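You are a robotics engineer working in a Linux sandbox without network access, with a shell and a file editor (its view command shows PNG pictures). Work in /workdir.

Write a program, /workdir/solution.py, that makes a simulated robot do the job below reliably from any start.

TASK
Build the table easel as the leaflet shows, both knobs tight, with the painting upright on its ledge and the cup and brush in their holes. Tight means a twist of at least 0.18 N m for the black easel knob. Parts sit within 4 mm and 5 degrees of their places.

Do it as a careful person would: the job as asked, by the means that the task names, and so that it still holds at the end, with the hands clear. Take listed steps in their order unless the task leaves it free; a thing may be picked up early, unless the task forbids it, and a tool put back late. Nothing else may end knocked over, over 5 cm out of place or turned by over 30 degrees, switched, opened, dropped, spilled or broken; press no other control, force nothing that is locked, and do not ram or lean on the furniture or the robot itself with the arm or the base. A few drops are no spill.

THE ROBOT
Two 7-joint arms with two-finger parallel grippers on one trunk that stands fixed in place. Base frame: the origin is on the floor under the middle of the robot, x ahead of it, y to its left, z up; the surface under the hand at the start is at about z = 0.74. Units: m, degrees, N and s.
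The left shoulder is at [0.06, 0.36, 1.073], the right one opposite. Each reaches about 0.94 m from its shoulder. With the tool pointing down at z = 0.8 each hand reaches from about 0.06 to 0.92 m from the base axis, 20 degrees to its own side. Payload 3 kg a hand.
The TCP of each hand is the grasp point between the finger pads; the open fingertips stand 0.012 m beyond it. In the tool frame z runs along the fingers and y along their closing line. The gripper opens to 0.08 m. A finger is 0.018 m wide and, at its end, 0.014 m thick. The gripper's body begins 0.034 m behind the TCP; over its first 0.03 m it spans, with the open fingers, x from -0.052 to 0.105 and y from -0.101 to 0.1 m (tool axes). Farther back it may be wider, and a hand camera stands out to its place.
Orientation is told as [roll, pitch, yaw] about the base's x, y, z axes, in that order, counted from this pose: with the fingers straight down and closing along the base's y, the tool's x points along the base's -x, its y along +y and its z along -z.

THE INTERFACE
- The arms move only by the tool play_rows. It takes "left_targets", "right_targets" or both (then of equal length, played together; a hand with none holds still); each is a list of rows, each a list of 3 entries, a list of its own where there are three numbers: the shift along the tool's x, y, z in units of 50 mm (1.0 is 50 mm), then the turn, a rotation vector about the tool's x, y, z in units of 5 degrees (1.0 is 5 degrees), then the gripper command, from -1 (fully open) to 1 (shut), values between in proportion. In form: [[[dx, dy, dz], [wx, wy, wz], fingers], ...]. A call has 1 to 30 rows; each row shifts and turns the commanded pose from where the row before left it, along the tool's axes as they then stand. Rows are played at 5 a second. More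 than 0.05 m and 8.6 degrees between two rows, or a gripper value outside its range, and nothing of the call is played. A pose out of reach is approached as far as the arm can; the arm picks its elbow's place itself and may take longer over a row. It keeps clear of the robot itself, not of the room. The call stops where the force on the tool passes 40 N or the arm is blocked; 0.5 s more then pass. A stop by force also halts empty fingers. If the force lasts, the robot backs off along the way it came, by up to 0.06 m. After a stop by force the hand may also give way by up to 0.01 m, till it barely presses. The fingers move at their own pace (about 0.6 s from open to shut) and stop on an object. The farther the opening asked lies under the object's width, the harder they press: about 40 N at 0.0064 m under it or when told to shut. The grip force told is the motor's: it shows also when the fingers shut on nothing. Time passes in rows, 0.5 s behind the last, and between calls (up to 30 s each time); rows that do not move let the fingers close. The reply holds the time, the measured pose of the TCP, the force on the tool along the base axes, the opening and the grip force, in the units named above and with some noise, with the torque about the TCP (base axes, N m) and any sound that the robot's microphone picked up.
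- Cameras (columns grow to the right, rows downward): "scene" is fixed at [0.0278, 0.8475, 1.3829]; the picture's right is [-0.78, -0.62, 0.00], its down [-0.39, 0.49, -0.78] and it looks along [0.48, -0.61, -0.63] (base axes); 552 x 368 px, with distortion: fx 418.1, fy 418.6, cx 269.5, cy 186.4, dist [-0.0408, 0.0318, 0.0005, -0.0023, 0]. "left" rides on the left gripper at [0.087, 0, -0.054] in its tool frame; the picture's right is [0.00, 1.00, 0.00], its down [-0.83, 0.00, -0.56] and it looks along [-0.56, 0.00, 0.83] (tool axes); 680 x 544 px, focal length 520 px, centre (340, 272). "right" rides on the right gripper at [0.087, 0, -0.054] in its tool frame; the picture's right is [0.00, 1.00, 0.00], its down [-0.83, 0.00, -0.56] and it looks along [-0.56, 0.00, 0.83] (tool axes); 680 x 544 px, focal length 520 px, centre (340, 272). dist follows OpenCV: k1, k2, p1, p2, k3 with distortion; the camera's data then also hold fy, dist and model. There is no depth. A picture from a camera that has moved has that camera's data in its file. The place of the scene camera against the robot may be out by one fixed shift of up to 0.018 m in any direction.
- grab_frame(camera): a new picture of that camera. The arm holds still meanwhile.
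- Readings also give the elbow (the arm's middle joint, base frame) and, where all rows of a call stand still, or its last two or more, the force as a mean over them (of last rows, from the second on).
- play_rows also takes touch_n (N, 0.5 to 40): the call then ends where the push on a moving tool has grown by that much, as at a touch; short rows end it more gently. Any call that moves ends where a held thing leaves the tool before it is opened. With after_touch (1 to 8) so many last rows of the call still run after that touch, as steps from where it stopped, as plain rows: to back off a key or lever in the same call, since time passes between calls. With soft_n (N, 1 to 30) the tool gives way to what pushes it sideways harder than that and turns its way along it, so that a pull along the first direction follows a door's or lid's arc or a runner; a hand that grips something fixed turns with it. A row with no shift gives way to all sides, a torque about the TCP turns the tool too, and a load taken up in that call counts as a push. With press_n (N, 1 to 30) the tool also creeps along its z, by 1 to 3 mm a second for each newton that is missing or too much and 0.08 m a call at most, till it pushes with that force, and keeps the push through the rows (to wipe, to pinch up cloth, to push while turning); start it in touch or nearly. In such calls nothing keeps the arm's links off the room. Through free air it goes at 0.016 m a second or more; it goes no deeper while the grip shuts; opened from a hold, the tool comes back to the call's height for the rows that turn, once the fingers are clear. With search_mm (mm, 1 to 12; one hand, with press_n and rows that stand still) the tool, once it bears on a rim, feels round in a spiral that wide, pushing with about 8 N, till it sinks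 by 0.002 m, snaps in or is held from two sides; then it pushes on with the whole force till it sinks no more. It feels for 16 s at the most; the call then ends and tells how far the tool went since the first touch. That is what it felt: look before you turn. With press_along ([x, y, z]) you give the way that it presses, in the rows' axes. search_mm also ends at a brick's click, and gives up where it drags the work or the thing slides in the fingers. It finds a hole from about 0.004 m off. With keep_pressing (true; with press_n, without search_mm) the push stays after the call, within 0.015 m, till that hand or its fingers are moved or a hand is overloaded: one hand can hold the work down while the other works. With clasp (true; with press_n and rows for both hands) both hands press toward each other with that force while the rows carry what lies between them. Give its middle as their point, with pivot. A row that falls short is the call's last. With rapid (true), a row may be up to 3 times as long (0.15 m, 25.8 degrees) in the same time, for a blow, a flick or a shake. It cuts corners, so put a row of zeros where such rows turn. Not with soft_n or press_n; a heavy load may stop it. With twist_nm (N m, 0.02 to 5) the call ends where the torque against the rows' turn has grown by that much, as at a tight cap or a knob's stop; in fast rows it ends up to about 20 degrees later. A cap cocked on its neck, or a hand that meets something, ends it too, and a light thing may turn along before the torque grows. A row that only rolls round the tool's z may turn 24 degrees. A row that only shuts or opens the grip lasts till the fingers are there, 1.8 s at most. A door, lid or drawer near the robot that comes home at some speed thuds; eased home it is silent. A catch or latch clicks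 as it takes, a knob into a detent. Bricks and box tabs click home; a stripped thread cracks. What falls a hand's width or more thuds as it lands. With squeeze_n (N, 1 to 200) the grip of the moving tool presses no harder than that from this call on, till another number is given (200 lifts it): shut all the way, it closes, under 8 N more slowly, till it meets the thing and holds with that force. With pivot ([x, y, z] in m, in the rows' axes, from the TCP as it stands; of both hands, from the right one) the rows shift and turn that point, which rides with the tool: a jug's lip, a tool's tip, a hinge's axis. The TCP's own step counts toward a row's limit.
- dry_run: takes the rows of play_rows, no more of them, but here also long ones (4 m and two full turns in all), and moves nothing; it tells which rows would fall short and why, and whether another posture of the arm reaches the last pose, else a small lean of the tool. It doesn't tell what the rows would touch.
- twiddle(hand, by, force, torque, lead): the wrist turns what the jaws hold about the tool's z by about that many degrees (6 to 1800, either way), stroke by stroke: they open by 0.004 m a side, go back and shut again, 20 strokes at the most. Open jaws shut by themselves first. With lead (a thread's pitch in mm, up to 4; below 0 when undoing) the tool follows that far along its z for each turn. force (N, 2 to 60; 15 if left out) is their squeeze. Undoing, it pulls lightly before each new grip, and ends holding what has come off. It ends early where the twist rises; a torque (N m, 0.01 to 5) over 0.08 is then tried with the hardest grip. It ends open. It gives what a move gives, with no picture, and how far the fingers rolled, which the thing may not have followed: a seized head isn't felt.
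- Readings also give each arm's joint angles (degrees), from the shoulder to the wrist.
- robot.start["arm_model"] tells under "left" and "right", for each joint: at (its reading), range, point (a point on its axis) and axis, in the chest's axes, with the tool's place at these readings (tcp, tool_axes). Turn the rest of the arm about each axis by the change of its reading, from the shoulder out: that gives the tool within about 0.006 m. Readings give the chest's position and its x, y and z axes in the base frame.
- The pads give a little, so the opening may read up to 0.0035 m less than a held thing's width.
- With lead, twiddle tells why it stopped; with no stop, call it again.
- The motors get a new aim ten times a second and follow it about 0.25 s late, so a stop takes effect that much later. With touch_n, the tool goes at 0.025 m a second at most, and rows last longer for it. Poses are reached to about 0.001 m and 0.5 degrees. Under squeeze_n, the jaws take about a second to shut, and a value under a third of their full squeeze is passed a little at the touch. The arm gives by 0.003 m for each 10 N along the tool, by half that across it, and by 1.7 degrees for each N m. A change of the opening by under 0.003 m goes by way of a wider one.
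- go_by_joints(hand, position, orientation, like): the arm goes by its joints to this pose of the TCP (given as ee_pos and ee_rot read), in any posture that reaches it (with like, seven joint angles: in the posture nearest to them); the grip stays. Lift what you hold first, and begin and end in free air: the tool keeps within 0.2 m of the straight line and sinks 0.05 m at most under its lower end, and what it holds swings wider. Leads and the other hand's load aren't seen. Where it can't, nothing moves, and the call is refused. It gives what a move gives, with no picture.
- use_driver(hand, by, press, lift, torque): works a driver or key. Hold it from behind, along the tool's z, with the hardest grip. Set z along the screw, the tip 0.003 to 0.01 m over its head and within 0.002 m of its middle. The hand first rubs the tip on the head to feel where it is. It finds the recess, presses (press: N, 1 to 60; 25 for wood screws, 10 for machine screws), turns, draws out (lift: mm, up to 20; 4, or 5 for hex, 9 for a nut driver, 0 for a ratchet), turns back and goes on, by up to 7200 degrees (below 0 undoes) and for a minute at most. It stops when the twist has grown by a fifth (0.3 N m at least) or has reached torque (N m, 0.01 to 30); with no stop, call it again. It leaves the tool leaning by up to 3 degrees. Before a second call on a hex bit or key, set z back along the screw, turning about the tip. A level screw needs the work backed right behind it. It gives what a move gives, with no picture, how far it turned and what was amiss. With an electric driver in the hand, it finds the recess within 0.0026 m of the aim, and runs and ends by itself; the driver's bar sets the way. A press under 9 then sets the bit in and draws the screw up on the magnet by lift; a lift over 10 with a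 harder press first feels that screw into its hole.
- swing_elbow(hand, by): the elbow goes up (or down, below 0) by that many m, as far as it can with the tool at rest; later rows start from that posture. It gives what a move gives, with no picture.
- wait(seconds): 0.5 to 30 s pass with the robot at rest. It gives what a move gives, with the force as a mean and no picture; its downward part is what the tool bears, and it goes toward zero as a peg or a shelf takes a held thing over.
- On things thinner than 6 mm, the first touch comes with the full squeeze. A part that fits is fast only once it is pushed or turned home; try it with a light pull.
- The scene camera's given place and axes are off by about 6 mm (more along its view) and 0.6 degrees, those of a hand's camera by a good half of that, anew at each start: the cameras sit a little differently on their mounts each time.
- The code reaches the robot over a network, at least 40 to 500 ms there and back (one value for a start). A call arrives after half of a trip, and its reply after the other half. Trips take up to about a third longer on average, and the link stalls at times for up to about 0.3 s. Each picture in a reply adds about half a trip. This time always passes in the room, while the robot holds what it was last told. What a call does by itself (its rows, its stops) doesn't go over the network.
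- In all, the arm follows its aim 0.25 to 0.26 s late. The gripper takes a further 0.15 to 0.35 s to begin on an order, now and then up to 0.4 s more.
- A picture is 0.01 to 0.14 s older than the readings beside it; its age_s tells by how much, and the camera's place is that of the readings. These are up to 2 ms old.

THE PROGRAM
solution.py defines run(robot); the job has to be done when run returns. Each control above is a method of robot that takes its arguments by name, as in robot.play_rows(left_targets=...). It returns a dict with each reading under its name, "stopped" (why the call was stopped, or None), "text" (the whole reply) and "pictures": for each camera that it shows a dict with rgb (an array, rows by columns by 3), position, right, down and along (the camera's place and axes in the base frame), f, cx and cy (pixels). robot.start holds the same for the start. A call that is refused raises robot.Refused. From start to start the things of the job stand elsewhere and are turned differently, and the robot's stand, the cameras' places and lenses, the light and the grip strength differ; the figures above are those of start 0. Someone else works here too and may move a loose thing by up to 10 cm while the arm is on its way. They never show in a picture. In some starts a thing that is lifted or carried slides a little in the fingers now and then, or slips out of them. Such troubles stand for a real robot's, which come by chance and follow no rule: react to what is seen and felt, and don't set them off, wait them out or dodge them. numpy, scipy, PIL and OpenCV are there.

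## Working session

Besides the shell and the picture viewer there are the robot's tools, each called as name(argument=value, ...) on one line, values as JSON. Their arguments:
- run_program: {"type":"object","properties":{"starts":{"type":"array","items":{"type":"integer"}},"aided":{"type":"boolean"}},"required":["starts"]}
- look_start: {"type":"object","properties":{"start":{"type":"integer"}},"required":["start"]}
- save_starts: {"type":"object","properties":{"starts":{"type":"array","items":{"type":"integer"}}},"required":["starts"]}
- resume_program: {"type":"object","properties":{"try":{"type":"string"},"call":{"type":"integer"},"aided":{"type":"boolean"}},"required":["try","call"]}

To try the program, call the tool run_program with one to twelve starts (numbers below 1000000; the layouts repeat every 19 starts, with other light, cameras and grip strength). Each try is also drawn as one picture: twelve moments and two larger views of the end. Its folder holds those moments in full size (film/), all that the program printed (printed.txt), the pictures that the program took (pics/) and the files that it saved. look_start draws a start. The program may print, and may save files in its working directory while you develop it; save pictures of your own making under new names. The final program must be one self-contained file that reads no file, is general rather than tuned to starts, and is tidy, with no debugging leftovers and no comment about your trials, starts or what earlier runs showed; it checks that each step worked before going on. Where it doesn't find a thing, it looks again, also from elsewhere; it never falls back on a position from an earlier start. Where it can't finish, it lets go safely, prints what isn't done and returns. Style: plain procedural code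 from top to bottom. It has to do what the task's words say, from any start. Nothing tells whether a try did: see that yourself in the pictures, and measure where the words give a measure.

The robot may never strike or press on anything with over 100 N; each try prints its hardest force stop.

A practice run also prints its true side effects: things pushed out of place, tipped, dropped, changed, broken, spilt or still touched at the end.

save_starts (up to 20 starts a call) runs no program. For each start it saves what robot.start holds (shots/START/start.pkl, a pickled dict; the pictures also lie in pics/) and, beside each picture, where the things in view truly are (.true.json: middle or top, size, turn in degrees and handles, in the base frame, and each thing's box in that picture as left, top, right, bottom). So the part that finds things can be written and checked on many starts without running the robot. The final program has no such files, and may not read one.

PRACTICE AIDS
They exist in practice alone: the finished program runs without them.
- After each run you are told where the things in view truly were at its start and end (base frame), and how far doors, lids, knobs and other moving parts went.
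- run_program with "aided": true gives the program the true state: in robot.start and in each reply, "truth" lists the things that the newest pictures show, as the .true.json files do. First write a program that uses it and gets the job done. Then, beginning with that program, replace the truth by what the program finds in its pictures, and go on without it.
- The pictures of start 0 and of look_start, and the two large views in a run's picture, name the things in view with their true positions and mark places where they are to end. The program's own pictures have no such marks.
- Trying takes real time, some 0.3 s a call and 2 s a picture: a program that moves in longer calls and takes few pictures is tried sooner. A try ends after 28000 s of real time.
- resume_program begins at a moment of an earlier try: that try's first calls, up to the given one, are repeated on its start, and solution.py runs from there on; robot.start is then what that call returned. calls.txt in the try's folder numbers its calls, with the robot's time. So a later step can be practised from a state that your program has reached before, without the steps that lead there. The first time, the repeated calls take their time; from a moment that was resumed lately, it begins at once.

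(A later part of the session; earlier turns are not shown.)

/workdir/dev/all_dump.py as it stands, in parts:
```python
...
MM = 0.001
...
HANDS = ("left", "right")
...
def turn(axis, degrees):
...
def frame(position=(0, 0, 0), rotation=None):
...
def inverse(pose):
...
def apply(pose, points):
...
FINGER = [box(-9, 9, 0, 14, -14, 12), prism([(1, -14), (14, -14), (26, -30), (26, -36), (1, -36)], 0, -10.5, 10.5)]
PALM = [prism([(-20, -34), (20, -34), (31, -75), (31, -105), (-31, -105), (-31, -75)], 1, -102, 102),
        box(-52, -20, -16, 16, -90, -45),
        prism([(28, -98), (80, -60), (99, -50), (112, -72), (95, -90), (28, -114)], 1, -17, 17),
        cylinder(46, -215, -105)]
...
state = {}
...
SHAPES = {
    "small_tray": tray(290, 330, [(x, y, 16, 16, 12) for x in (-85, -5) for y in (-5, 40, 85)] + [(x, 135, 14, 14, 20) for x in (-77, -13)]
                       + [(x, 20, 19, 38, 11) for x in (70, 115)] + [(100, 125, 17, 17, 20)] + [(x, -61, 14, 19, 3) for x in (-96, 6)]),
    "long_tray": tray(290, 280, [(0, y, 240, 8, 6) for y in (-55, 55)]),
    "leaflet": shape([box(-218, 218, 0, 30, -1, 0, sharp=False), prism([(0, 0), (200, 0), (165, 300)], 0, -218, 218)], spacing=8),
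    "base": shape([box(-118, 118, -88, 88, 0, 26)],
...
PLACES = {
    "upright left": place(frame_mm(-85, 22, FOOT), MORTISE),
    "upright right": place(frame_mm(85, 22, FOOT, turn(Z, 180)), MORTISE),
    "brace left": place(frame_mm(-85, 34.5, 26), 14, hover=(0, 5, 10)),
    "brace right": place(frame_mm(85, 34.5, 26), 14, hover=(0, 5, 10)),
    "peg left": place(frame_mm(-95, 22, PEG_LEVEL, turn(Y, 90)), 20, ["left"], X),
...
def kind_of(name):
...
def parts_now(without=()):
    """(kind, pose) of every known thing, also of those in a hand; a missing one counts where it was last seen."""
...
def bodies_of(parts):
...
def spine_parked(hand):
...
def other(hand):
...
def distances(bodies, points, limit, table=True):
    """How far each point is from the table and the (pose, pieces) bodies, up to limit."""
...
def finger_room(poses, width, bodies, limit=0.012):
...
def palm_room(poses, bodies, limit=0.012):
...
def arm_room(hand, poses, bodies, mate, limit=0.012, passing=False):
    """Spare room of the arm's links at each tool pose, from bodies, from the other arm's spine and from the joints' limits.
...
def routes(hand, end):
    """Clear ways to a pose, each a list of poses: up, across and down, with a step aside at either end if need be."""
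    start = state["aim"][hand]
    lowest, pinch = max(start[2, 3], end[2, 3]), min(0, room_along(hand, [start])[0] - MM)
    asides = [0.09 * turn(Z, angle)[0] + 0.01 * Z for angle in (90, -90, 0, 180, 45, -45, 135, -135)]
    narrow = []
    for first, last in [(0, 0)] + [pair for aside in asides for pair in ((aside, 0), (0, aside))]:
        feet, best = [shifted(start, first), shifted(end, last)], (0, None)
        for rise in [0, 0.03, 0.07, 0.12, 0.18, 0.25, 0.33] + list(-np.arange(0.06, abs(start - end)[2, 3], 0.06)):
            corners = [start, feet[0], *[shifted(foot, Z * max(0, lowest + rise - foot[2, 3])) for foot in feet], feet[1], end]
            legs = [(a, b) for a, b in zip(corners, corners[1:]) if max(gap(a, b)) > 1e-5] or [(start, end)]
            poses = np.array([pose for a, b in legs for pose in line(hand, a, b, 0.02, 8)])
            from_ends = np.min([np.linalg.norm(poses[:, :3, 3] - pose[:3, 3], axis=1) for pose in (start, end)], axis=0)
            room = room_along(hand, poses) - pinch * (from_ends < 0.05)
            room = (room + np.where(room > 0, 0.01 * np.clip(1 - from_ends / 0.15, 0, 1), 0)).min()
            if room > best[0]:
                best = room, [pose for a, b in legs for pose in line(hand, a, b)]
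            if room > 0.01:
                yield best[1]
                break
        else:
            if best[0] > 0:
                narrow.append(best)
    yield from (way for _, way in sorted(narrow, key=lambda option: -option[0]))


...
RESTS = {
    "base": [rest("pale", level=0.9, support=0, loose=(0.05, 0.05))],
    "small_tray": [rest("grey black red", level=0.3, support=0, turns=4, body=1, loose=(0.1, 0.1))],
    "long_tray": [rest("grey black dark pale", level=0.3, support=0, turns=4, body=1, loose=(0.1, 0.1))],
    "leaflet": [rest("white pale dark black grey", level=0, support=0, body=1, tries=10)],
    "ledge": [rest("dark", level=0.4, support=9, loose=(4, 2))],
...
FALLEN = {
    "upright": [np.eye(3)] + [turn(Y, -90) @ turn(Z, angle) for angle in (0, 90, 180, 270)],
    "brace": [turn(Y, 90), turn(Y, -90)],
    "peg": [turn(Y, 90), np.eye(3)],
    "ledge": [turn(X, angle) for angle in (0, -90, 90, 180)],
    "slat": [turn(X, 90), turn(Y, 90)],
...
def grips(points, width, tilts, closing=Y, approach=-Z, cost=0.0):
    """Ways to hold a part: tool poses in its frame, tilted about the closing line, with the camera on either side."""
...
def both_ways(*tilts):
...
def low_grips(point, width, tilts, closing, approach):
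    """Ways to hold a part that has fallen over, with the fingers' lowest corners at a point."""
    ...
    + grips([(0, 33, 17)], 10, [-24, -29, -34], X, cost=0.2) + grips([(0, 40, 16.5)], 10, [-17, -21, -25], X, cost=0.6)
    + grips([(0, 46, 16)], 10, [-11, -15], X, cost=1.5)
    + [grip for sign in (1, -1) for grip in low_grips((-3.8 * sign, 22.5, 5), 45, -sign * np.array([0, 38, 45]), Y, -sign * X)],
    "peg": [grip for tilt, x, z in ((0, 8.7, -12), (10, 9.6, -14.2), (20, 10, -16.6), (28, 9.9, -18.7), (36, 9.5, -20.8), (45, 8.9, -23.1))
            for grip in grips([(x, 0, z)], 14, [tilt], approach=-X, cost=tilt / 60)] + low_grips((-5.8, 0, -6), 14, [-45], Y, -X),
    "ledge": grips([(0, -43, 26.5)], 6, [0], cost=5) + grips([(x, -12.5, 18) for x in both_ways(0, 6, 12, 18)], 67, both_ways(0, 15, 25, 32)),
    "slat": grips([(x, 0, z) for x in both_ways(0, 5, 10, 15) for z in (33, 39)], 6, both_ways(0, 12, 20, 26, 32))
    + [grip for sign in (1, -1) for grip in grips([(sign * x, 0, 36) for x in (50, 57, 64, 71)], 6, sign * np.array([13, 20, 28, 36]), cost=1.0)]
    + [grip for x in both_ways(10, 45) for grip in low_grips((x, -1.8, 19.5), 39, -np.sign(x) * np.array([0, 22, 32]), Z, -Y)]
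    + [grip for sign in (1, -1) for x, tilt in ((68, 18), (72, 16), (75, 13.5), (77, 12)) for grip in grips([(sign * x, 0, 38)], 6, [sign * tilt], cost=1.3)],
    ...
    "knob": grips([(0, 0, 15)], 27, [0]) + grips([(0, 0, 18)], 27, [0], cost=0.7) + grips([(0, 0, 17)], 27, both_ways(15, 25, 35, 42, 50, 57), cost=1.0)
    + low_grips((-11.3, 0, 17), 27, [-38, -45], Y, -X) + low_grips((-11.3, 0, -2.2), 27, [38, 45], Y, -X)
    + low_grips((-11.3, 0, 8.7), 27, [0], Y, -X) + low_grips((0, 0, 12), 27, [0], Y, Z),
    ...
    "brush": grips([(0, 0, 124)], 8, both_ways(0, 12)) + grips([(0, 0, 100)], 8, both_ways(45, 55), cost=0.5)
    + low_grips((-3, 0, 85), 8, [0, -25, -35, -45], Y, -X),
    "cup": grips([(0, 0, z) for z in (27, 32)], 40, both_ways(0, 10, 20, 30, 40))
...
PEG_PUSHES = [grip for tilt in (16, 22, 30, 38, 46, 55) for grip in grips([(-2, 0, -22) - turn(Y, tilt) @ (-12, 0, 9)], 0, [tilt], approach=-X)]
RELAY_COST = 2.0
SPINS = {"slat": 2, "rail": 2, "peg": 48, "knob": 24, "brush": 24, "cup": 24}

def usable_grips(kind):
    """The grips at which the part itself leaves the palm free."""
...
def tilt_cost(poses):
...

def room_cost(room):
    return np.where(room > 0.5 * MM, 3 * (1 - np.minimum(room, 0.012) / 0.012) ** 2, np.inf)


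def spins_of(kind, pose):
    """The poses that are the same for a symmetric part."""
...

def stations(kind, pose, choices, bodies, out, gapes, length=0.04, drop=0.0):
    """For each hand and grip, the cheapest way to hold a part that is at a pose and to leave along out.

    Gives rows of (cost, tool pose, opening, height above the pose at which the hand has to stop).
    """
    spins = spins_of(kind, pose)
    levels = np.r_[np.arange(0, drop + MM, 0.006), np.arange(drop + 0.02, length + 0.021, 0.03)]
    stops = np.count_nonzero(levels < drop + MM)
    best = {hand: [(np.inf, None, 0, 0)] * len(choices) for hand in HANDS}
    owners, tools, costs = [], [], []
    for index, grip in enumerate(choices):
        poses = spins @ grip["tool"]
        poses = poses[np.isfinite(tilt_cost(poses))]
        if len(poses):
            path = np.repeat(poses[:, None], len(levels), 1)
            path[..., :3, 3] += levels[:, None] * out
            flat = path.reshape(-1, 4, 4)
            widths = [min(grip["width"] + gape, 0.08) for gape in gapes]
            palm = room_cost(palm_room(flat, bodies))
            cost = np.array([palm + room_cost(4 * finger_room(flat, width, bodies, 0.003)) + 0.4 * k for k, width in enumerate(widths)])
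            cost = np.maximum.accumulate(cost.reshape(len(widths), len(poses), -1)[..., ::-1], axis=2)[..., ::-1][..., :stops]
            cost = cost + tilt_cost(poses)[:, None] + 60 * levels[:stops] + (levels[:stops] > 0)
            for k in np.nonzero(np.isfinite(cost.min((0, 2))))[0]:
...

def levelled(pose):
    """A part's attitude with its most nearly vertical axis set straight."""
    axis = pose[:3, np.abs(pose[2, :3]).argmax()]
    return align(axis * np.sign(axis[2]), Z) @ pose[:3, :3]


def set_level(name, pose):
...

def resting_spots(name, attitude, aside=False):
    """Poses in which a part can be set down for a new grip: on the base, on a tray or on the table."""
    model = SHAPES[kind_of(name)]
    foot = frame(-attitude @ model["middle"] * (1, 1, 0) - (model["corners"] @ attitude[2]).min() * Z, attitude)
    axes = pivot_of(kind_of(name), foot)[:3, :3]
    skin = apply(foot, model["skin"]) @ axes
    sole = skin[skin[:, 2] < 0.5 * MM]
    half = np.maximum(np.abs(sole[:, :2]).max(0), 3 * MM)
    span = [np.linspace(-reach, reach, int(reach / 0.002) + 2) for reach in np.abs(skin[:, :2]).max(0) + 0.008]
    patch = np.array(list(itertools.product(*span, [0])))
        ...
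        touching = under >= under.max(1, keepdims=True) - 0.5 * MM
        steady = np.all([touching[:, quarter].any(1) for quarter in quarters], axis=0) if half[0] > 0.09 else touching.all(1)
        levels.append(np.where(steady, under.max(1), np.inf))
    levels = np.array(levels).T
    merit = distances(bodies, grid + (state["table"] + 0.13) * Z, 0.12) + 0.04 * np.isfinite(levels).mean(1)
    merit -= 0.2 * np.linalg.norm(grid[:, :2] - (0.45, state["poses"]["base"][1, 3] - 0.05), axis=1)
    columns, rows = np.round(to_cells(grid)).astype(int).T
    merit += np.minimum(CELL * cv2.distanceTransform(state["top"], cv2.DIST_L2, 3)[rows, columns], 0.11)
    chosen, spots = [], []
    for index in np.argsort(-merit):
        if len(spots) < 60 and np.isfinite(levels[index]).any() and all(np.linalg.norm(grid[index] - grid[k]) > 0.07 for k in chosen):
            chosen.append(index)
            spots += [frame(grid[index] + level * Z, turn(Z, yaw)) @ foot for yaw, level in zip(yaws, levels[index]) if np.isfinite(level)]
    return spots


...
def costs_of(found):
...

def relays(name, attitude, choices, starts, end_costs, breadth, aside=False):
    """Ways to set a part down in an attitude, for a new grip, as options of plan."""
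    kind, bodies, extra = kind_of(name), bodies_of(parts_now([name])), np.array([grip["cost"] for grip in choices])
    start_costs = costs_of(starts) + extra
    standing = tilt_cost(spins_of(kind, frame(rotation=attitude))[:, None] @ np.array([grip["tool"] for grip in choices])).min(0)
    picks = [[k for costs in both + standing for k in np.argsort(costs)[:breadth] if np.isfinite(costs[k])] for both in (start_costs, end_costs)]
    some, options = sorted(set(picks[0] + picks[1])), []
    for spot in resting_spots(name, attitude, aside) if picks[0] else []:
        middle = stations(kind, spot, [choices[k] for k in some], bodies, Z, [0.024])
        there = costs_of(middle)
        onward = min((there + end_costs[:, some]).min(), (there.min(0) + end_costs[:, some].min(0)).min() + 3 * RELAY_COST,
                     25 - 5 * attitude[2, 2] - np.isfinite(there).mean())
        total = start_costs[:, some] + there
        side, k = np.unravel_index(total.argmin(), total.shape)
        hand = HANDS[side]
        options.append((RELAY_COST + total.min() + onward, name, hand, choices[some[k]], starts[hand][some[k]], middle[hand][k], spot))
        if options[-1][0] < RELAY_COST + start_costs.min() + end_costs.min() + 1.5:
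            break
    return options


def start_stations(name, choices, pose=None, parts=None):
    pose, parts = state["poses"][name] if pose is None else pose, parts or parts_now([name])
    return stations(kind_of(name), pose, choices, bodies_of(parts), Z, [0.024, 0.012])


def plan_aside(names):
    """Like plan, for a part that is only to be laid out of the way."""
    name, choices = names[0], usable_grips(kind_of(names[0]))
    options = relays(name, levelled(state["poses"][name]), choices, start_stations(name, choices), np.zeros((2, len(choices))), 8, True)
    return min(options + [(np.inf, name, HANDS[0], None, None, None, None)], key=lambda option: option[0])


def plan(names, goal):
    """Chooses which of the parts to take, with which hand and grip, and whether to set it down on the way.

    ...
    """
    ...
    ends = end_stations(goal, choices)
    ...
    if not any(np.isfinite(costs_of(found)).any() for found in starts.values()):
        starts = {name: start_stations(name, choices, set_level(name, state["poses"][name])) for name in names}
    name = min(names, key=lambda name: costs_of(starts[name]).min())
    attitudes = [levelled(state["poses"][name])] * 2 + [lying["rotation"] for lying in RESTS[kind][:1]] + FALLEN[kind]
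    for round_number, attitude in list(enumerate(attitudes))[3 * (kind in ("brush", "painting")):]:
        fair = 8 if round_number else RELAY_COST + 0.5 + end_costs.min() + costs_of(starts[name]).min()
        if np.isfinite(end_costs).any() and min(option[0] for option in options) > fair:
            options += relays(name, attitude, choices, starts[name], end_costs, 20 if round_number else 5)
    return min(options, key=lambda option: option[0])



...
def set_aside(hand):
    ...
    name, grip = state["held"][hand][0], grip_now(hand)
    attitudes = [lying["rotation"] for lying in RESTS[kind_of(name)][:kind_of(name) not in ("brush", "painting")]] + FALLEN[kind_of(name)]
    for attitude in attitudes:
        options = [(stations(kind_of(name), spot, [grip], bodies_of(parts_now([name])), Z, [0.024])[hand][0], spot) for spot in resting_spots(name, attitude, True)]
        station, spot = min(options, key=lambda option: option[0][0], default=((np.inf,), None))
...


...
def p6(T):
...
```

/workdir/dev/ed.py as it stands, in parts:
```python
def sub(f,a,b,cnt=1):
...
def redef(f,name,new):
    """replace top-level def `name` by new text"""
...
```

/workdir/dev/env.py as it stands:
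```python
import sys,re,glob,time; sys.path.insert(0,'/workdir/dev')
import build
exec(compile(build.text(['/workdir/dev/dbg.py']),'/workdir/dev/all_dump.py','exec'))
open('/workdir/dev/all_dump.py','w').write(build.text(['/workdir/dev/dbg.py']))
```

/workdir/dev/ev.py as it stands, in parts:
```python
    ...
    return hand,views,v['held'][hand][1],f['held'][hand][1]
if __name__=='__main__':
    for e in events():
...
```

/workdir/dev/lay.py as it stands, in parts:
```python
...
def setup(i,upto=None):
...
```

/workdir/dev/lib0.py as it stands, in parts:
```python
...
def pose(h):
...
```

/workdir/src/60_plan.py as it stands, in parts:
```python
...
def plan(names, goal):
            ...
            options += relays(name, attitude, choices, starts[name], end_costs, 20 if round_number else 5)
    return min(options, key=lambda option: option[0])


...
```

```bash
cd /workdir/dev; cat > e4.py <<'E'
from ed import *
sub('60','6, [0], cost=5) +','6, [0], cost=1.0) +')
sub('40','''    narrow = []
''','''    rises, narrow = [0, 0.03, 0.07, 0.12, 0.18, 0.25, 0.33, *-np.arange(0.06, abs(start - end)[2, 3], 0.06)], []
''')
sub('40','''        for rise in [0, 0.03, 0.07, 0.12, 0.18, 0.25, 0.33] + list(-np.arange(0.06, abs(start - end)[2, 3], 0.06)):
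''','''        for rise in sorted(rises) if hand in state["held"] else rises:
''')
sub('40','''"""Clear ways to a pose, each a list of poses: up, across and down, with a step aside at either end if need be."""''','''"""Clear ways to a pose, each a list of poses: up, across and down, with a step aside at either end if need be.
    A load is carried as low as may be."""''')
E
python3 e4.py; cat > t_fall.py <<'E'
from lay import *
def tl(P): return np.degrees(np.arccos(np.clip(-P[2,2],-1,1)))
rng=np.random.default_rng(int(sys.argv[1]))
CASES=[('brace right',0),('brace left',1),('slat low',0),('slat high',0),('knob left',1),('knob right',2),('brush placed',0),('cup placed',1),('cup placed',2),('peg left',1),('rail placed',1),('upright left',2)]
for i in map(int,sys.argv[2:]):
  for goal,att in CASES:
    P=setup(i,goal); k=kind_of(goal); t=time.time()
    names=[n for n in P if kind_of(n)==k and n not in PLACES]; name=names[0]
    for n in names[1:]: del P[n]
    R=FALLEN[k][att]; m=SHAPES[k]
    a,b=P[name][:3,3].copy(),P['base'][:3,3]
    for _ in range(200):
        xy=a+(b-a)*rng.uniform(0,1)+rng.normal(size=3)*0.05
        Rr=turn(Z,rng.uniform(0,360))@R; pose=frame(xy-Rr@m['middle'],Rr); pose[2,3]+=0.74-apply(pose,m['corners'])[:,2].min()
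        if distances(bodies_of(parts_now([name])),apply(pose,m['skin']),0.01,False).min()>0.002: break
    P[name]=pose; out=''
    for leg in range(5):
        c,name,hand,grip,s,e,spot=plan([name],goal)
        if not np.isfinite(c): out+=' FAIL'; break
        out+=' | %.1f %s w%.0f %.1f/t%.0f>%.1f/t%.0f'%(c,hand[0],grip['width']*1000,s[0],tl(s[1]),e[0],tl(e[1]))
        if spot is None: break
        P[name]=spot
    print(i,goal[:7],att,(xy[:2]*100).round(),out,'%.0fs'%(time.time()-t),flush=True)
E
export OMP_NUM_THREADS=1 OPENBLAS_NUM_THREADS=1; (python3 t_fall.py 1 0 5 > /tmp/p1.txt 2>&1 &) ; python3 t_fall.py 2 12 16 > /tmp/p2.txt 2>&1; sleep 20; cat /tmp/p1.txt /tmp/p2.txt | cut -c1-190
```

```text
0 brace r 0 [48. 12.]  FAIL 0s
0 brace l 1 [ 47. -24.]  | 29.5 l w45 1.1/t0>1.4/t0 | 29.2 r w45 1.1/t0>1.1/t0 | 29.2 r w45 1.1/t0>1.1/t0 | 29.2 r w45 1.1/t0>1.1/t0 | 29.2 r w45 1.1/t0>1.1/t0 13s
0 slat lo 0 [54. 12.]  FAIL 1s
0 slat hi 0 [47. -5.]  FAIL 1s
0 knob le 1 [48. 23.]  FAIL 1s
0 knob ri 2 [48. 16.]  | 32.6 r w27 0.3/t0>0.3/t0 | 32.5 l w27 0.2/t0>0.2/t0 | 32.4 l w27 0.2/t0>0.2/t0 | 32.4 l w27 0.2/t0>0.2/t0 | 32.4 l w27 0.2/t0>0.2/t0 54s
0 brush p 0 [73. -7.]  | 9.8 r w8 1.7/t0>1.2/t0 | 3.8 l w8 1.6/t35>1.2/t55 9s
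0 cup pla 1 [48. 15.]  FAIL 1s
0 cup pla 2 [48. 13.]  | 16.2 r w40 2.6/t55>3.2/t35 | 5.1 l w40 2.1/t35>2.0/t55 23s
0 peg lef 1 [48. 15.]  | 29.0 r w14 5.1/t45>1.9/t45 | 10.7 r w14 3.5/t45>2.4/t45 | 1.7 l w14 0.2/t20>1.2/t36 31s
0 rail pl 1 [39. 45.]  | 8.0 l w12 1.3/t30>1.4/t60 | 2.2 r w28 0.8/t45>0.8/t45 8s
0 upright 2 [55. 26.]  FAIL 0s
5 brace r 0 [ 51. -34.]  FAIL 0s
5 brace l 1 [54.  3.]  FAIL 0s
5 slat lo 0 [55.  6.]  FAIL 1s
5 slat hi 0 [63.  4.]  | 8.7 l w39 1.9/t22>1.8/t68 | 2.0 r w6 1.6/t64>0.3/t26 9s
5 knob le 1 [ 63. -32.]  FAIL 1s
5 knob ri 2 [ 65. -36.]  | 33.0 r w27 0.4/t0>0.6/t0 | 32.7 l w27 0.6/t0>0.2/t0 | 32.3 l w27 0.2/t0>0.2/t0 | 32.3 l w27 0.2/t0>0.2/t0 | 32.3 l w27 0.2/t0>0.2/t0 58s
5 brush p 0 [ 75. -26.]  | 4.8 r w8 2.6/t35>1.2/t55 0s
5 cup pla 1 [63.  6.]  | 6.8 r w40 0.5/t35>0.5/t35 | 2.9 l w40 1.9/t50>0.9/t40 6s
5 cup pla 2 [72.  4.]  | 14.8 r w40 6.5/t55>2.7/t35 | 2.5 r w40 1.9/t50>0.6/t40 18s
5 peg lef 1 [51.  0.]  FAIL 0s
5 rail pl 1 [60. 29.]  FAIL 0s
5 upright 2 [39. 61.]  | 2.4 l w20 0.5/t30>1.4/t60 0s
12 brace r 0 [66. 19.]  FAIL 0s
12 brace l 1 [ 41. -30.]  | 29.5 l w45 1.1/t0>1.2/t0 | 29.6 l w45 1.2/t0>1.2/t0 | 29.6 l w45 1.2/t0>1.2/t0 | 29.6 l w45 1.2/t0>1.2/t0 | 29.6 l w45 1.2/t0>1.2/t0 29s
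12 slat lo 0 [47.  8.]  | 30.7 r w39 1.5/t0>1.7/t0 | 29.7 l w39 1.1/t0>1.1/t0 | 29.7 l w39 1.1/t0>1.1/t0 | 29.7 l w39 1.1/t0>1.1/t0 | 29.7 l w39 1.1/t0>1.1/t0 41s
12 slat hi 0 [55.  0.]  FAIL 1s
12 knob le 1 [69.  8.]  FAIL 1s
12 knob ri 2 [ 71. -20.]  | 35.2 r w27 2.9/t0>0.3/t0 | 32.7 r w27 0.3/t0>0.3/t0 | 32.7 r w27 0.3/t0>0.3/t0 | 32.7 r w27 0.3/t0>0.3/t0 | 32.7 r w27 0.3/t0>0.3/t0 59s
12 brush p 0 [ 70. -14.]  | 4.6 r w8 1.8/t25>1.9/t65 0s
12 cup pla 1 [78. -1.]  FAIL 1s
12 cup pla 2 [72.  2.]  | 30.9 r w40 1.5/t55>1.4/t35 | 7.9 r w40 0.5/t35>0.5/t35 | 3.9 r w40 1.4/t35>1.5/t55 30s
12 peg lef 1 [42.  9.]  FAIL 0s
12 rail pl 1 [41. 22.]  | 7.7 l w12 1.1/t30>1.4/t60 | 2.2 l w28 0.8/t45>0.8/t45 8s
12 upright 2 [31. 53.]  FAIL 0s
16 brace r 0 [47.  6.]  FAIL 0s
16 brace l 1 [48.  6.]  FAIL 0s
16 slat lo 0 [46. -7.]  FAIL 1s
16 slat hi 0 [50.  6.]  FAIL 1s
16 knob le 1 [38. 15.]  FAIL 1s
16 knob ri 2 [34. 19.]  | 32.8 r w27 0.3/t0>0.5/t0 | 32.9 r w27 0.5/t0>0.5/t0 | 32.9 r w27 0.5/t0>0.5/t0 | 32.9 r w27 0.5/t0>0.5/t0 | 32.9 r w27 0.5/t0>0.5/t0 54s
16 brush p 0 [57.  5.]  FAIL 1s
16 cup pla 1 [ 69. -13.]  | 9.2 l w40 3.1/t35>0.5/t35 | 2.6 r w40 2.0/t50>0.6/t40 75s
16 cup pla 2 [38.  8.]  | 8.4 r w40 2.3/t55>0.5/t35 | 2.6 r w40 2.0/t50>0.6/t40 19s
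16 peg lef 1 [43.  6.]  | 29.4 r w14 5.6/t45>1.8/t45 | 25.5 r w14 1.8/t45>1.8/t45 | 25.5 r w14 1.8/t45>1.8/t45 | 25.5 r w14 1.8/t45>1.8/t45 | 25.5 r w14 1.8/t45>1.8/t45 89s
16 rail pl 1 [37. 27.]  | 28.5 r w12 1.5/t0>0.1/t0 | 7.0 r w12 0.4/t30>1.4/t60 | 2.2 l w28 0.8/t45>0.8/t45 13s
16 upright 2 [45. 31.]  | 7.2 r w20 3.3/t30>1.4/t60 | 0.0 r w20 0.0/t0>0.0/t0 6s
```

```bash
cd /workdir/dev; export OMP_NUM_THREADS=1 OPENBLAS_NUM_THREADS=1; cat > t_f2.py <<'E'
from lay import *
def put(i,goal,att,xy,yaw):
    P=setup(i,goal); k=kind_of(goal); names=[n for n in P if kind_of(n)==k and n not in PLACES]; name=names[0]
    for n in names[1:]: del P[n]
    m=SHAPES[k]; Rr=turn(Z,yaw)@FALLEN[k][att]; pose=frame(np.r_[xy,0]-Rr@m['middle'],Rr); pose[2,3]+=0.74-apply(pose,m['corners'])[:,2].min(); P[name]=pose
    return name
def why2(name):
    kind=kind_of(name); bodies=bodies_of(parts_now([name])); pose=state['poses'][name]
    for g in usable_grips(kind):
        if g['cost']!=1.0 or g['width']<0.007: continue
        T=spins_of(kind,pose)@g['tool']; T=T[np.isfinite(tilt_cost(T))]
        if not len(T): continue
        f=finger_room(T,g['width']+0.012,bodies); p=palm_room(T,bodies); a={h:arm_room(h,T,bodies,spine_parked(other(h))) for h in HANDS}
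        k=np.minimum(np.minimum(f*4,p),np.maximum(*a.values())).argmax()
        if p[k]>-0.02: print('  ',p6(g['tool']).round(),'tilt %.0f f %.1f p %.1f'%(np.degrees(np.arccos(-T[k,2,2])),f[k]*1e3,p[k]*1e3),*['%s %.1f'%(h,a[h][k]*1e3) for h in HANDS])
if __name__=='__main__':
  for goal,att in [('brace left',1),('knob left',1),('knob left',2),('slat low',0),('peg left',1)]:
    print(goal,att); why2(put(0,goal,att,(0.55,-0.4),30))
E
python3 t_f2.py
```

```text
brace left 1
   [  8.  22.   5.   0. -90.   0.] tilt 0 f 1.2 p 12.0 left -47.0 right 5.7
   [  8.  22.   5. 180.  90.   0.] tilt 0 f 1.2 p 12.0 left -47.0 right -5.4
   [ 11.  22.   5. 180. -52. 180.] tilt 38 f 1.2 p -9.4 left -47.0 right -13.7
   [ 11.  22.   5. 180.  52.   0.] tilt 38 f 1.2 p 12.0 left -47.0 right -63.6
   [ 11.  22.   5. 180.  45.   0.] tilt 45 f 1.2 p 7.1 left -47.0 right -67.3
knob left 1
   [  0.   0.  17. 180.  57. 180.] tilt 33 f -1.5 p 12.0 left -47.0 right 12.0
   [  0.   0.  17. 180. -57.   0.] tilt 33 f -1.5 p -2.5 left -47.0 right 12.0
   [  0.   0.  17. 180.  50. 180.] tilt 40 f -1.5 p 10.5 left -47.0 right 12.0
   [  0.   0.  17. 180. -50.   0.] tilt 40 f -1.5 p -15.8 left -47.0 right 12.0
   [  0.   0.  17. 180.  42. 180.] tilt 48 f -1.2 p 1.0 left -47.0 right 12.0
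   [  0.   0.  17. 180.  35. 180.] tilt 55 f -0.8 p -7.3 left -47.0 right 12.0
   [  0.   0.  17. 180.  25. 180.] tilt 65 f 0.3 p -18.6 left -47.0 right 12.0
   [  0.   0.  17. 180.  25.   0.] tilt 65 f 0.3 p -18.6 left -47.0 right 12.0
   [  0.   0.  17. 180.  35.   0.] tilt 55 f -0.8 p -7.3 left -47.0 right 12.0
   [  0.   0.  17. 180.  42.   0.] tilt 48 f -1.2 p 1.0 left -47.0 right 12.0
   [  0.   0.  17. 180. -50. 180.] tilt 40 f -1.5 p -15.8 left -47.0 right 12.0
   [  0.   0.  17. 180.  50.   0.] tilt 40 f -1.5 p 10.5 left -47.0 right 12.0
   [  0.   0.  17. 180. -57. 180.] tilt 33 f -1.5 p -2.5 left -47.0 right 12.0
   [  0.   0.  17. 180.  57.   0.] tilt 33 f -1.5 p 12.0 left -47.0 right 12.0
   [  4.   0.  17. 180. -52. 180.] tilt 38 f 2.2 p -8.4 left -47.0 right 12.0
   [  4.   0.  17. 180.  52.   0.] tilt 38 f 2.2 p 12.0 left -47.0 right 12.0
   [  4.   0.  17. 180.  45.   0.] tilt 45 f 2.2 p 8.1 left -47.0 right 12.0
   [  4.   0.  -2.   0. -52.   0.] tilt 38 f 2.2 p 12.0 left -47.0 right 0.2
   [  4.   0.  -2.   0.  52. 180.] tilt 38 f 2.2 p -8.4 left -47.0 right -18.4
   [  4.   0.  -2.   0. -45.   0.] tilt 45 f 2.2 p 8.1 left -47.0 right -1.5
   [  1.   0.   9.   0. -90.   0.] tilt 0 f 2.2 p 12.0 left -47.0 right 5.6
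   [  1.   0.   9. 180.  90.   0.] tilt 0 f 2.2 p 12.0 left -47.0 right 5.6
knob left 2
   [  4.   0.  -2.   0.  52. 180.] tilt 52 f 1.7 p -1.1 left -47.0 right 12.0
   [  4.   0.  -2.   0.  45. 180.] tilt 45 f 1.4 p 7.3 left -47.0 right 12.0
   [0. 0. 0. 0. 0. 0.] tilt 0 f 2.0 p 12.0 left -47.0 right 5.5
   [  0.   0.   0.   0.   0. 180.] tilt nan f 2.0 p 12.0 left -47.0 right 5.5
slat low 0
   [-45.  10.  20.  90.   0.   0.] tilt 0 f 1.2 p 12.0 left -47.0 right -7.9
   [ -45.   10.   20.  -90.    0. -180.] tilt 0 f 1.2 p 12.0 left -47.0 right 3.6
   [-45.  13.  20.  90.   0.  22.] tilt 22 f 1.2 p 12.0 left -47.0 right -53.9
   [ -45.   13.   20.  -90.    0. -158.] tilt 22 f 1.2 p 12.0 left -47.0 right -3.8
   [-45.  13.  20.  90.   0.  32.] tilt 32 f 1.2 p 12.0 left -47.0 right -62.4
   [ -45.   13.   20.  -90.    0. -148.] tilt 32 f 1.2 p 2.1 left -47.0 right -11.1
   [-10.  10.  20.  90.   0.   0.] tilt 0 f 1.2 p 12.0 left -47.0 right -6.1
   [ -10.   10.   20.  -90.    0. -180.] tilt 0 f 1.2 p 12.0 left -47.0 right 5.0
   [-10.  13.  20.  90.   0.  22.] tilt 22 f 1.2 p 12.0 left -47.0 right -50.7
   [ -10.   13.   20.  -90.    0. -158.] tilt 22 f 1.2 p 12.0 left -47.0 right -1.6
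   [-10.  13.  20.  90.   0.  32.] tilt 32 f 1.2 p 12.0 left -47.0 right -60.3
   [ -10.   13.   20.  -90.    0. -148.] tilt 32 f 1.2 p 2.1 left -47.0 right -10.7
   [10. 10. 20. 90.  0.  0.] tilt 0 f 1.2 p 12.0 left -47.0 right -5.2
   [  10.   10.   20.  -90.    0. -180.] tilt 0 f 1.2 p 12.0 left -47.0 right 5.9
   [ 10.  13.  20.  90.   0. -22.] tilt 22 f 1.2 p 12.0 left -47.0 right 2.4
   [ 10.  13.  20. -90.   0. 158.] tilt 22 f 1.2 p 12.0 left -47.0 right 12.0
   [ 10.  13.  20.  90.   0. -32.] tilt 32 f 1.2 p 2.1 left -47.0 right 3.5
   [ 10.  13.  20. -90.   0. 148.] tilt 32 f 1.2 p 12.0 left -47.0 right 12.0
   [45. 10. 20. 90.  0.  0.] tilt 0 f 1.2 p 12.0 left -47.0 right -3.7
   [  45.   10.   20.  -90.    0. -180.] tilt 0 f 1.2 p 12.0 left -47.0 right 7.5
   [ 45.  13.  20.  90.   0. -22.] tilt 22 f 1.2 p 12.0 left -47.0 right 2.6
   [ 45.  13.  20. -90.   0. 158.] tilt 22 f 1.2 p 12.0 left -47.0 right 12.0
   [ 45.  13.  20.  90.   0. -32.] tilt 32 f 1.2 p 2.1 left -47.0 right 3.5
   [ 45.  13.  20. -90.   0. 148.] tilt 32 f 1.2 p 12.0 left -47.0 right 12.0
peg left 1
   [  9.   0.  -6. 180. -45. 180.] tilt 45 f 1.2 p 7.1 left -47.0 right 12.0
```

```bash
cd /workdir/dev; cat > e5.py <<'E'
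from ed import *
sub('60','''def stations(kind, pose, choices, bodies, out, gapes, length=0.04, drop=0.0):
    """For each hand and grip, the cheapest way to hold a part that is at a pose and to leave along out.
''','''def stations(kind, pose, choices, bodies, out, gapes, length=0.04, drop=0.0, skew=0):
    """For each hand and grip, the cheapest way to hold a part that is at a pose and to leave along out.
    With a skew (degrees) the fingers come at it askew, and turn it as they shut.
''')
sub('60','''        poses = poses[np.isfinite(tilt_cost(poses))]
''','''        poses = poses[np.isfinite(tilt_cost(poses))]
        poses[:, :3, :3] = turn(Z, skew) @ poses[:, :3, :3]
''')
sub('60','''def resting_spots(name, attitude, aside=False):
    """Poses in which a part can be set down for a new grip: on the base, on a tray or on the table."""''','''def resting_spots(name, attitude, aside=False, high=False):
    """Poses in which a part can be set down for a new grip: on the base, on a tray or on the table.
    High spots leave room for a hand that leans far."""''')
sub('60','''    chosen, spots = [], []
''','''    merit += high * 10 * np.where(np.isfinite(levels), levels, 0).max(1)
    chosen, spots = [], []
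''')
sub('60','''def relays(name, attitude, choices, starts, end_costs, breadth, aside=False):''','''def relays(name, attitude, choices, starts, end_costs, breadth, **where):''')
sub('60','''resting_spots(name, attitude, aside) if picks[0]''','''resting_spots(name, attitude, **where) if picks[0]''')
sub('60','''np.zeros((2, len(choices))), 8, True)''','''np.zeros((2, len(choices))), 8, aside=True)''')
redef('60','start_stations','''
def start_stations(name, choices, parts=None):
    return stations(kind_of(name), state["poses"][name], choices, bodies_of(parts or parts_now([name])), Z, [0.024, 0.012])


def cramped_stations(name, choices):
    """Stations for a part that no usual grip reaches: taken as lying level, with the fingers less open, or askew."""
    pose, bodies = state["poses"][name], bodies_of(parts_now([name]))
    for skew, lying in itertools.product((0, 20, -20), (pose, set_level(name, pose))):
        found = stations(kind_of(name), lying, choices, bodies, Z, [0.024, 0.014] + [0.007] * (skew == 0), skew=skew)
        if np.isfinite(costs_of(found)).any():
            break
    return found
''')
sub('60','''{name: start_stations(name, choices, set_level(name, state["poses"][name])) for name in names}''','''{name: cramped_stations(name, choices) for name in names}''')
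sub('60','''    attitudes = [levelled(state["poses"][name])] * 2 + [lying["rotation"] for lying in RESTS[kind][:1]] + FALLEN[kind]
    for round_number, attitude in list(enumerate(attitudes))[3 * (kind in ("brush", "painting")):]:
        fair = 8 if round_number else RELAY_COST + 0.5 + end_costs.min() + costs_of(starts[name]).min()
        if np.isfinite(end_costs).any() and min(option[0] for option in options) > fair:
            options += relays(name, attitude, choices, starts[name], end_costs, 20 if round_number else 5)
''','''    lying, attitudes = levelled(state["poses"][name]), attitudes_of(kind)
    rounds = [(lying, 5, False, RELAY_COST + 0.5 + end_costs.min() + costs_of(starts[name]).min()), (lying, 20, False, 8)] * (kind not in TOP_HEAVY)
    rounds += [(attitude, 20, high, 8 + 4 * high) for high in (False, True) for attitude in attitudes if high or attitude[2] @ lying[2] < 0.9 or kind in TOP_HEAVY]
    for attitude, breadth, high, fair in rounds:
        if np.isfinite(end_costs).any() and min(option[0] for option in options) > fair:
            options += relays(name, attitude, choices, starts[name], end_costs, breadth, high=high)
''')
sub('60','''def levelled(pose):''','''def attitudes_of(kind):
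    """The attitudes in which a part stays when it is set down."""
    return [RESTS[kind][0]["rotation"]] * (kind not in TOP_HEAVY) + FALLEN[kind]


def levelled(pose):''')
sub('60','''RELAY_COST = 2.0
''','''RELAY_COST = 2.5
TOP_HEAVY = ("brush", "painting")
''')
sub('80','''    attitudes = [lying["rotation"] for lying in RESTS[kind_of(name)][:kind_of(name) not in ("brush", "painting")]] + FALLEN[kind_of(name)]
    for attitude in attitudes:
''','''    for attitude in attitudes_of(kind_of(name)):
''')
sub('60','''grips([(0, 46, 16)], 10, [-11, -15], X, cost=1.5)
    + [grip for sign in (1, -1) for grip in low_grips((-3.8 * sign, 22.5, 5), 45, -sign * np.array([0, 38, 45]), Y, -sign * X)],''','''grips([(0, 46, 16)], 10, [-11, -15], X, cost=1.5)
    + [grip for sign in (1, -1) for grip in low_grips((-3.8 * sign, 22.5, 5), 45, -sign * np.array([0, 22, 30, 38, 45]), Y, -sign * X)
       + low_grips((-3.8 * sign, 10, 9.5), 47, [-20, 0, 20], Z, -sign * X)],''')
sub('60','''for x in both_ways(10, 45) for grip in low_grips((x, -1.8, 19.5), 39, -np.sign(x) * np.array([0, 22, 32]), Z, -Y)]''','''for x in both_ways(15, 40, 65) for grip in low_grips((x, -1.8, 19.5), 39, -np.sign(x) * np.array([0, 20, 30, 42]), Z, -Y)]''')
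sub('60','''low_grips((-11.3, 0, 17), 27, [-38, -45], Y, -X) + low_grips((-11.3, 0, -2.2), 27, [38, 45], Y, -X)''','''low_grips((-11.3, 0, 17), 27, [-30, -38, -45], Y, -X) + low_grips((-11.3, 0, -2.2), 27, [38, 45, 60], Y, -X)''')
sub('60','''low_grips((-3, 0, 85), 8, [0, -25, -35, -45], Y, -X),''','''low_grips((-3, 0, 85), 8, [0, -25, -35, -45], Y, -X) + low_grips((-3, 0, 30), 8, [0, 25], Y, -X) + low_grips((-3, 0, 125), 8, [0, -25], Y, -X),''')
sub('60','''low_grips((-5.8, 0, -6), 14, [-45], Y, -X),''','''low_grips((-5.8, 0, -6), 14, [-30, -45], Y, -X),''')
E
python3 e5.py; export OMP_NUM_THREADS=1 OPENBLAS_NUM_THREADS=1; (timeout 400 python3 t_fall.py 1 0 5 > /tmp/p1.txt 2>&1 &) ; timeout 400 python3 t_fall.py 2 12 16 > /tmp/p2.txt 2>&1; cat /tmp/p1.txt /tmp/p2.txt | cut -c1-190
```

```text
0 brace r 0 [48. 12.]  FAIL 1s
0 brace l 1 [ 47. -24.]  | 29.9 l w45 1.1/t0>1.0/t0 | 30.0 l w45 1.0/t0>1.1/t0 | 29.9 l w45 1.1/t22>0.8/t22 | 29.3 l w47 0.7/t20>0.7/t20 | 29.3 l w47 0.7/t20>0.7/t20 37s
0 slat lo 0 [54. 12.]  FAIL 2s
0 slat hi 0 [47. -5.]  FAIL 2s
0 knob le 1 [48. 23.]  | 29.6 r w27 1.4/t38>0.7/t38 | 27.6 r w27 1.3/t45>2.9/t45 | 4.8 r w27 0.4/t25>0.4/t25 | 0.5 l w27 0.5/t0>0.0/t0 49s
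0 knob ri 2 [48. 16.]  | 33.1 r w27 0.3/t0>0.3/t0 | 31.8 r w27 1.8/t30>1.9/t60 | 29.5 r w27 0.8/t38>0.8/t38 | 29.5 r w27 0.8/t38>0.8/t38 | 29.5 r w27 0.8/t38>0.8/t38 85s
0 brush p 0 [73. -7.]  | 10.3 r w8 1.7/t0>1.2/t0 | 3.8 l w8 1.6/t35>1.2/t55 11s
0 cup pla 1 [48. 15.]  | 15.1 l w40 5.6/t38>0.5/t35 | 4.3 l w40 1.3/t35>2.0/t55 113s
0 cup pla 2 [48. 13.]  | 16.7 r w40 2.6/t55>3.2/t35 | 5.1 l w40 2.1/t35>2.0/t55 32s
12 brace r 0 [66. 19.]  FAIL 0s
12 brace l 1 [ 41. -30.]  | 13.5 r w45 2.2/t30>3.7/t60 | 4.1 l w10 1.9/t55>2.1/t55 11s
12 slat lo 0 [47.  8.]  | 31.2 r w39 1.6/t0>1.3/t0 | 30.2 l w39 1.1/t0>1.1/t0 | 30.2 l w39 1.1/t0>1.1/t0 | 30.2 l w39 1.1/t0>1.1/t0 | 30.2 l w39 1.1/t0>1.1/t0 63s
12 slat hi 0 [55.  0.]  FAIL 2s
12 knob le 1 [69.  8.]  | 29.6 l w27 1.6/t30>0.5/t30 | 26.9 r w27 1.8/t30>1.6/t60 | 4.7 r w27 0.7/t25>0.4/t25 | 0.1 l w27 0.1/t0>0.0/t0 69s
12 knob ri 2 [ 71. -20.]  | 32.0 r w27 2.1/t30>1.6/t60 | 31.0 r w27 2.0/t45>1.0/t45 | 29.6 r w27 0.8/t38>0.8/t38 | 29.6 r w27 0.8/t38>0.8/t38 | 29.6 r w27 0.8/t38>0.8/t38 73s
12 brush p 0 [ 70. -14.]  | 4.3 r w8 1.6/t25>1.7/t65 0s
12 cup pla 1 [78. -1.]  | 15.5 l w40 6.9/t47>2.1/t45 | 3.0 r w40 0.5/t35>1.5/t55 28s
12 cup pla 2 [72.  2.]  | 30.5 r w40 1.5/t55>0.5/t35 | 8.4 r w40 0.5/t35>0.5/t35 | 3.9 r w40 1.4/t35>1.5/t55 97s
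```

```bash
cd /workdir/dev; cat > e6.py <<'E'
from ed import *
redef('60','relays','''
def ease_in(kind, choices, attitude):
    """What each grip costs on a part that rests in an attitude with nothing round it; more if the palm needs a step under the part."""
    poses = spins_of(kind, frame(rotation=attitude))[:, None] @ np.array([grip["tool"] for grip in choices])
    heights = poses[..., 2, 3] - (SHAPES[kind]["corners"] @ attitude[2]).min()
    palm, tips = [heights + (poses[..., 2, :3] @ np.vstack([piece["corners"] for piece in body]).T).min(-1) for body in (PALM, FINGER[:1])]
    return (tilt_cost(poses) + 3 * (palm < 6 * MM) + np.where((palm > -0.02) & (tips > 0), 0, np.inf)).min(0)


def costs_to_go(kind, choices, end_costs):
    """For each hand and grip, what it costs from there to the part's place, with as many new grips as it takes."""
    for ease in [ease_in(kind, choices, attitude) for attitude in attitudes_of(kind)] * 3:
        end_costs = np.minimum(end_costs, ease + 3 * RELAY_COST + (ease + end_costs).min())
    return end_costs


def hope_of(ease, start_costs, end_costs):
    """The least that a way with one more grip could cost."""
    return RELAY_COST + (start_costs + ease).min() + (end_costs + ease).min()


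def relays(name, attitude, choices, starts, end_costs, breadth, **where):
    """Ways to set a part down in an attitude, for a new grip, as options of plan."""
    kind, bodies = kind_of(name), bodies_of(parts_now([name]))
    start_costs, ease = costs_of(starts) + [grip["cost"] for grip in choices], ease_in(kind, choices, attitude)
    picks = [[k for costs in both + ease for k in np.argsort(costs)[:breadth] if np.isfinite(costs[k])] for both in (start_costs, end_costs)]
    some, options = sorted(set(picks[0] + picks[1])), []
    for spot in resting_spots(name, attitude, **where) if picks[0] else []:
        middle = stations(kind, spot, [choices[k] for k in some], bodies, Z, [0.024])
        total = start_costs[:, some] + costs_of(middle)
        side, k = np.unravel_index(total.argmin(), total.shape)
        cost, hand = RELAY_COST + total.min() + (costs_of(middle) + end_costs[:, some]).min(), HANDS[side]
        options.append((cost, name, hand, choices[some[k]], starts[hand][some[k]], middle[hand][k], spot))
        if cost < hope_of(ease, start_costs, end_costs) + len(options) / 25 + 0.5:
            break
    return options
''')
s=open('../src/60_plan.py').read()
a=s.index('    lying, attitudes = levelled('); b=s.index('    return min(options, key=lambda option: option[0])\n',a)
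s=s[:a]+'''    lying, to_go = levelled(state["poses"][name]), costs_to_go(kind, choices, end_costs)
    hope = lambda attitude: hope_of(ease_in(kind, choices, attitude), costs_of(starts[name]), to_go)
    rounds = [(lying, 5, False, 0)] * (kind not in TOP_HEAVY and hope(lying) < 12)
    rounds += [(attitude, 20, high, 9 + 4 * high) for attitude in sorted(attitudes_of(kind), key=hope) for high in (False, True)]
    for attitude, breadth, high, fair in rounds:
        if min(option[0] for option in options) > max(fair, hope(attitude) + 3 * (fair > 0)):
            options += relays(name, attitude, choices, starts[name], to_go, breadth, high=high)
'''+s[b:]
open('../src/60_plan.py','w').write(s)
E
python3 e6.py; export OMP_NUM_THREADS=1 OPENBLAS_NUM_THREADS=1; (timeout 300 python3 t_fall.py 1 0 5 > /tmp/p1.txt 2>&1 &) ; timeout 300 python3 t_fall.py 2 12 16 > /tmp/p2.txt 2>&1; cat /tmp/p1.txt /tmp/p2.txt | cut -c1-190
```

```text
Traceback (most recent call last):
  File "/workdir/dev/t_fall.py", line 18, in <module>
    c,name,hand,grip,s,e,spot=plan([name],goal)
                              ~~~~^^^^^^^^^^^^^
  File "/workdir/dev/all_dump.py", line 1391, in plan
    rounds = [(lying, 5, False, 0)] * (kind not in TOP_HEAVY and hope(lying) < 12)
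             ~~~~~~~~~~~~~~~~~~~~~~~^~~~~~~~~~~~~~~~~~~~~~~~~~~~~~~~~~~~~~~~~~~~~~
TypeError: can't multiply sequence by non-int of type 'numpy.bool'
```

```bash
cd /workdir/dev; python3 - <<'E'
from ed import *
sub('60','''    rounds = [(lying, 5, False, 0)] * (kind not in TOP_HEAVY and hope(lying) < 12)
''','''    rounds = [(lying, 5, False, 0)] if kind not in TOP_HEAVY and hope(lying) < 12 else []
''')
E
export OMP_NUM_THREADS=1 OPENBLAS_NUM_THREADS=1; (timeout 300 python3 t_fall.py 1 0 5 > /tmp/p1.txt 2>&1 &) ; timeout 300 python3 t_fall.py 2 12 16 > /tmp/p2.txt 2>&1; sleep 5; cat /tmp/p1.txt /tmp/p2.txt | cut -c1-190
```

```text
0 brace r 0 [48. 12.]  FAIL 1s
0 brace l 1 [ 47. -24.]  | 21.9 l w45 1.1/t0>1.0/t0 | 21.1 l w47 0.7/t20>0.7/t20 | 21.1 l w47 0.7/t20>0.7/t20 | 21.1 l w47 0.7/t20>0.7/t20 | 21.1 l w47 0.7/t20>0.7/t20 54s
0 slat lo 0 [54. 12.]  FAIL 2s
0 slat hi 0 [47. -5.]  FAIL 2s
0 knob le 1 [48. 23.]  | 18.5 r w27 1.4/t38>1.1/t38 | 15.4 r w27 2.2/t30>1.5/t60 | 4.8 r w27 0.4/t25>0.4/t25 | 0.5 l w27 0.5/t0>0.0/t0 72s
0 knob ri 2 [48. 16.]  | 29.6 r w27 3.2/t30>1.9/t60 | 17.9 r w27 0.8/t38>1.1/t38 | 15.4 r w27 2.2/t30>1.5/t60 | 4.6 r w27 0.4/t25>0.4/t25 | 0.3 r w27 0.0/t0>0.3/t0 87s
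0 brush p 0 [73. -7.]  | 10.3 r w8 1.7/t0>1.2/t0 | 3.8 l w8 1.6/t35>1.2/t55 7s
12 brace r 0 [66. 19.]  FAIL 0s
12 brace l 1 [ 41. -30.]  | 13.5 r w45 2.2/t30>3.7/t60 | 4.1 l w10 1.9/t55>2.1/t55 8s
12 slat lo 0 [47.  8.]  | 20.4 r w39 1.8/t20>2.4/t70 | 9.4 r w6 1.3/t58>1.4/t32 | 4.2 l w6 0.8/t20>3.3/t20 17s
12 slat hi 0 [55.  0.]  FAIL 2s
```

```bash
cd /workdir/dev; python3 - <<'E'
from ed import *
sub('60','''        poses = poses[np.isfinite(tilt_cost(poses))]
        poses[:, :3, :3]''','''        poses = poses[np.isfinite(tilt_cost(poses)) & (lowest_of(PALM, poses) + drop > state["table"])]
        poses[:, :3, :3]''')
sub('60','''def room_cost(room):''','''def lowest_of(pieces, poses):
    return poses[..., 2, 3] + (poses[..., 2, :3] @ np.vstack([piece["corners"] for piece in pieces]).T).min(-1)


def room_cost(room):''')
sub('60','''    heights = poses[..., 2, 3] - (SHAPES[kind]["corners"] @ attitude[2]).min()
    palm, tips = [heights + (poses[..., 2, :3] @ np.vstack([piece["corners"] for piece in body]).T).min(-1) for body in (PALM, FINGER[:1])]
''','''    palm, tips = [lowest_of(body, poses) - lowest_of(SHAPES[kind]["solids"], frame(rotation=attitude)) for body in (PALM, FINGER[:1])]
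''')
E
export OMP_NUM_THREADS=1 OPENBLAS_NUM_THREADS=1; cat > t_f3.py <<'E'
from t_f2 import *
name=put(0,'brace left',1,(0.47,-0.35),30); ch=usable_grips('brace'); P=state['poses']
ease=ease_in('brace',ch,np.eye(3)); el=ease_in('brace',ch,levelled(P[name])); st=costs_of(start_stations(name,ch))
K=[k for k in range(len(ch)) if np.isfinite(el[k]) and ch[k]['width']==0.045]
for k in K: print(p6(ch[k]['tool']).round(),el[k].round(1),ease[k].round(1),st[:,k])
sp=resting_spots(name,np.eye(3),high=True); B=bodies_of(parts_now([name]))
print(len(sp),{tuple(p6(inverse(P['base'])@s@frame(SHAPES['brace']['middle']))[:3].round()) for s in sp})
for s in sp:
    c=costs_of(stations('brace',s,[ch[k] for k in K],B,Z,[0.024]))
    if np.isfinite(c).any(): print(p6(s).round(),c.min(0))
E
python3 t_f3.py | cut -c1-200
```

```text
[  8.  22.   5.   0. -90.   0.] 0.0 inf [ inf 3.44]
[  8.  22.   5. 180.  90.   0.] 0.0 inf [inf inf]
[ 11.  22.   5. 180. -68. 180.] 0.2 4.8 [inf inf]
[ 11.  22.   5. 180.  68.   0.] 0.2 inf [inf inf]
[ 11.  22.   5. 180. -60. 180.] 0.4 4.4 [inf inf]
[ 11.  22.   5. 180.  60.   0.] 0.4 inf [inf inf]
[ 11.  22.   5. 180. -52. 180.] 3.6 4.1 [inf inf]
[ 11.  22.   5. 180.  52.   0.] 0.6 inf [inf inf]
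[ 11.  22.   5. 180. -45. 180.] 3.8 0.8 [inf inf]
[ 11.  22.   5. 180.  45.   0.] 0.8 3.8 [inf inf]
66 {(np.float64(242.0), np.float64(-156.0), np.float64(30.0)), (np.float64(2.0), np.float64(-153.0), np.float64(23.0)), (np.float64(84.0), np.float64(-14.0), np.float64(50.0)), (np.float64(4.0), np.fl
[551. 249. 780.   0.   0. 150.] [ inf  inf 2.43  inf 1.54  inf 1.08  inf 0.81  inf]
[540. 253. 780.   0.   0. 180.] [ inf  inf  inf  inf 3.47  inf 1.76  inf 0.83  inf]
[620. 208. 780.   0.   0.   0.] [ inf  inf  inf  inf  inf  inf 3.07  inf 1.16 1.81]
[620. 253. 780.   0.   0. 180.] [ inf  inf  inf  inf  inf  inf 3.28  inf  inf  inf]
[591. 169. 780.   0.   0. 150.] [ inf  inf  inf  inf  inf  inf 3.27  inf  inf  inf]
[451.   9. 761.   0.   0. 150.] [ inf  inf  inf  inf  inf  inf  inf  inf 1.73  inf]
[ 429.    9.  761.    0.    0. -150.] [ inf  inf  inf  inf  inf  inf  inf  inf 1.54  inf]
[451. 249. 754.   0.   0. 150.] [ inf  inf  inf  inf  inf  inf 5.84  inf  inf  inf]
[451. 149. 754.   0.   0. 150.] [ inf  inf  inf  inf  inf  inf 3.28  inf 0.89  inf]
[ 421.  141.  754.    0.    0. -120.] [ inf  inf  inf  inf  inf  inf  inf  inf 2.32  inf]
```

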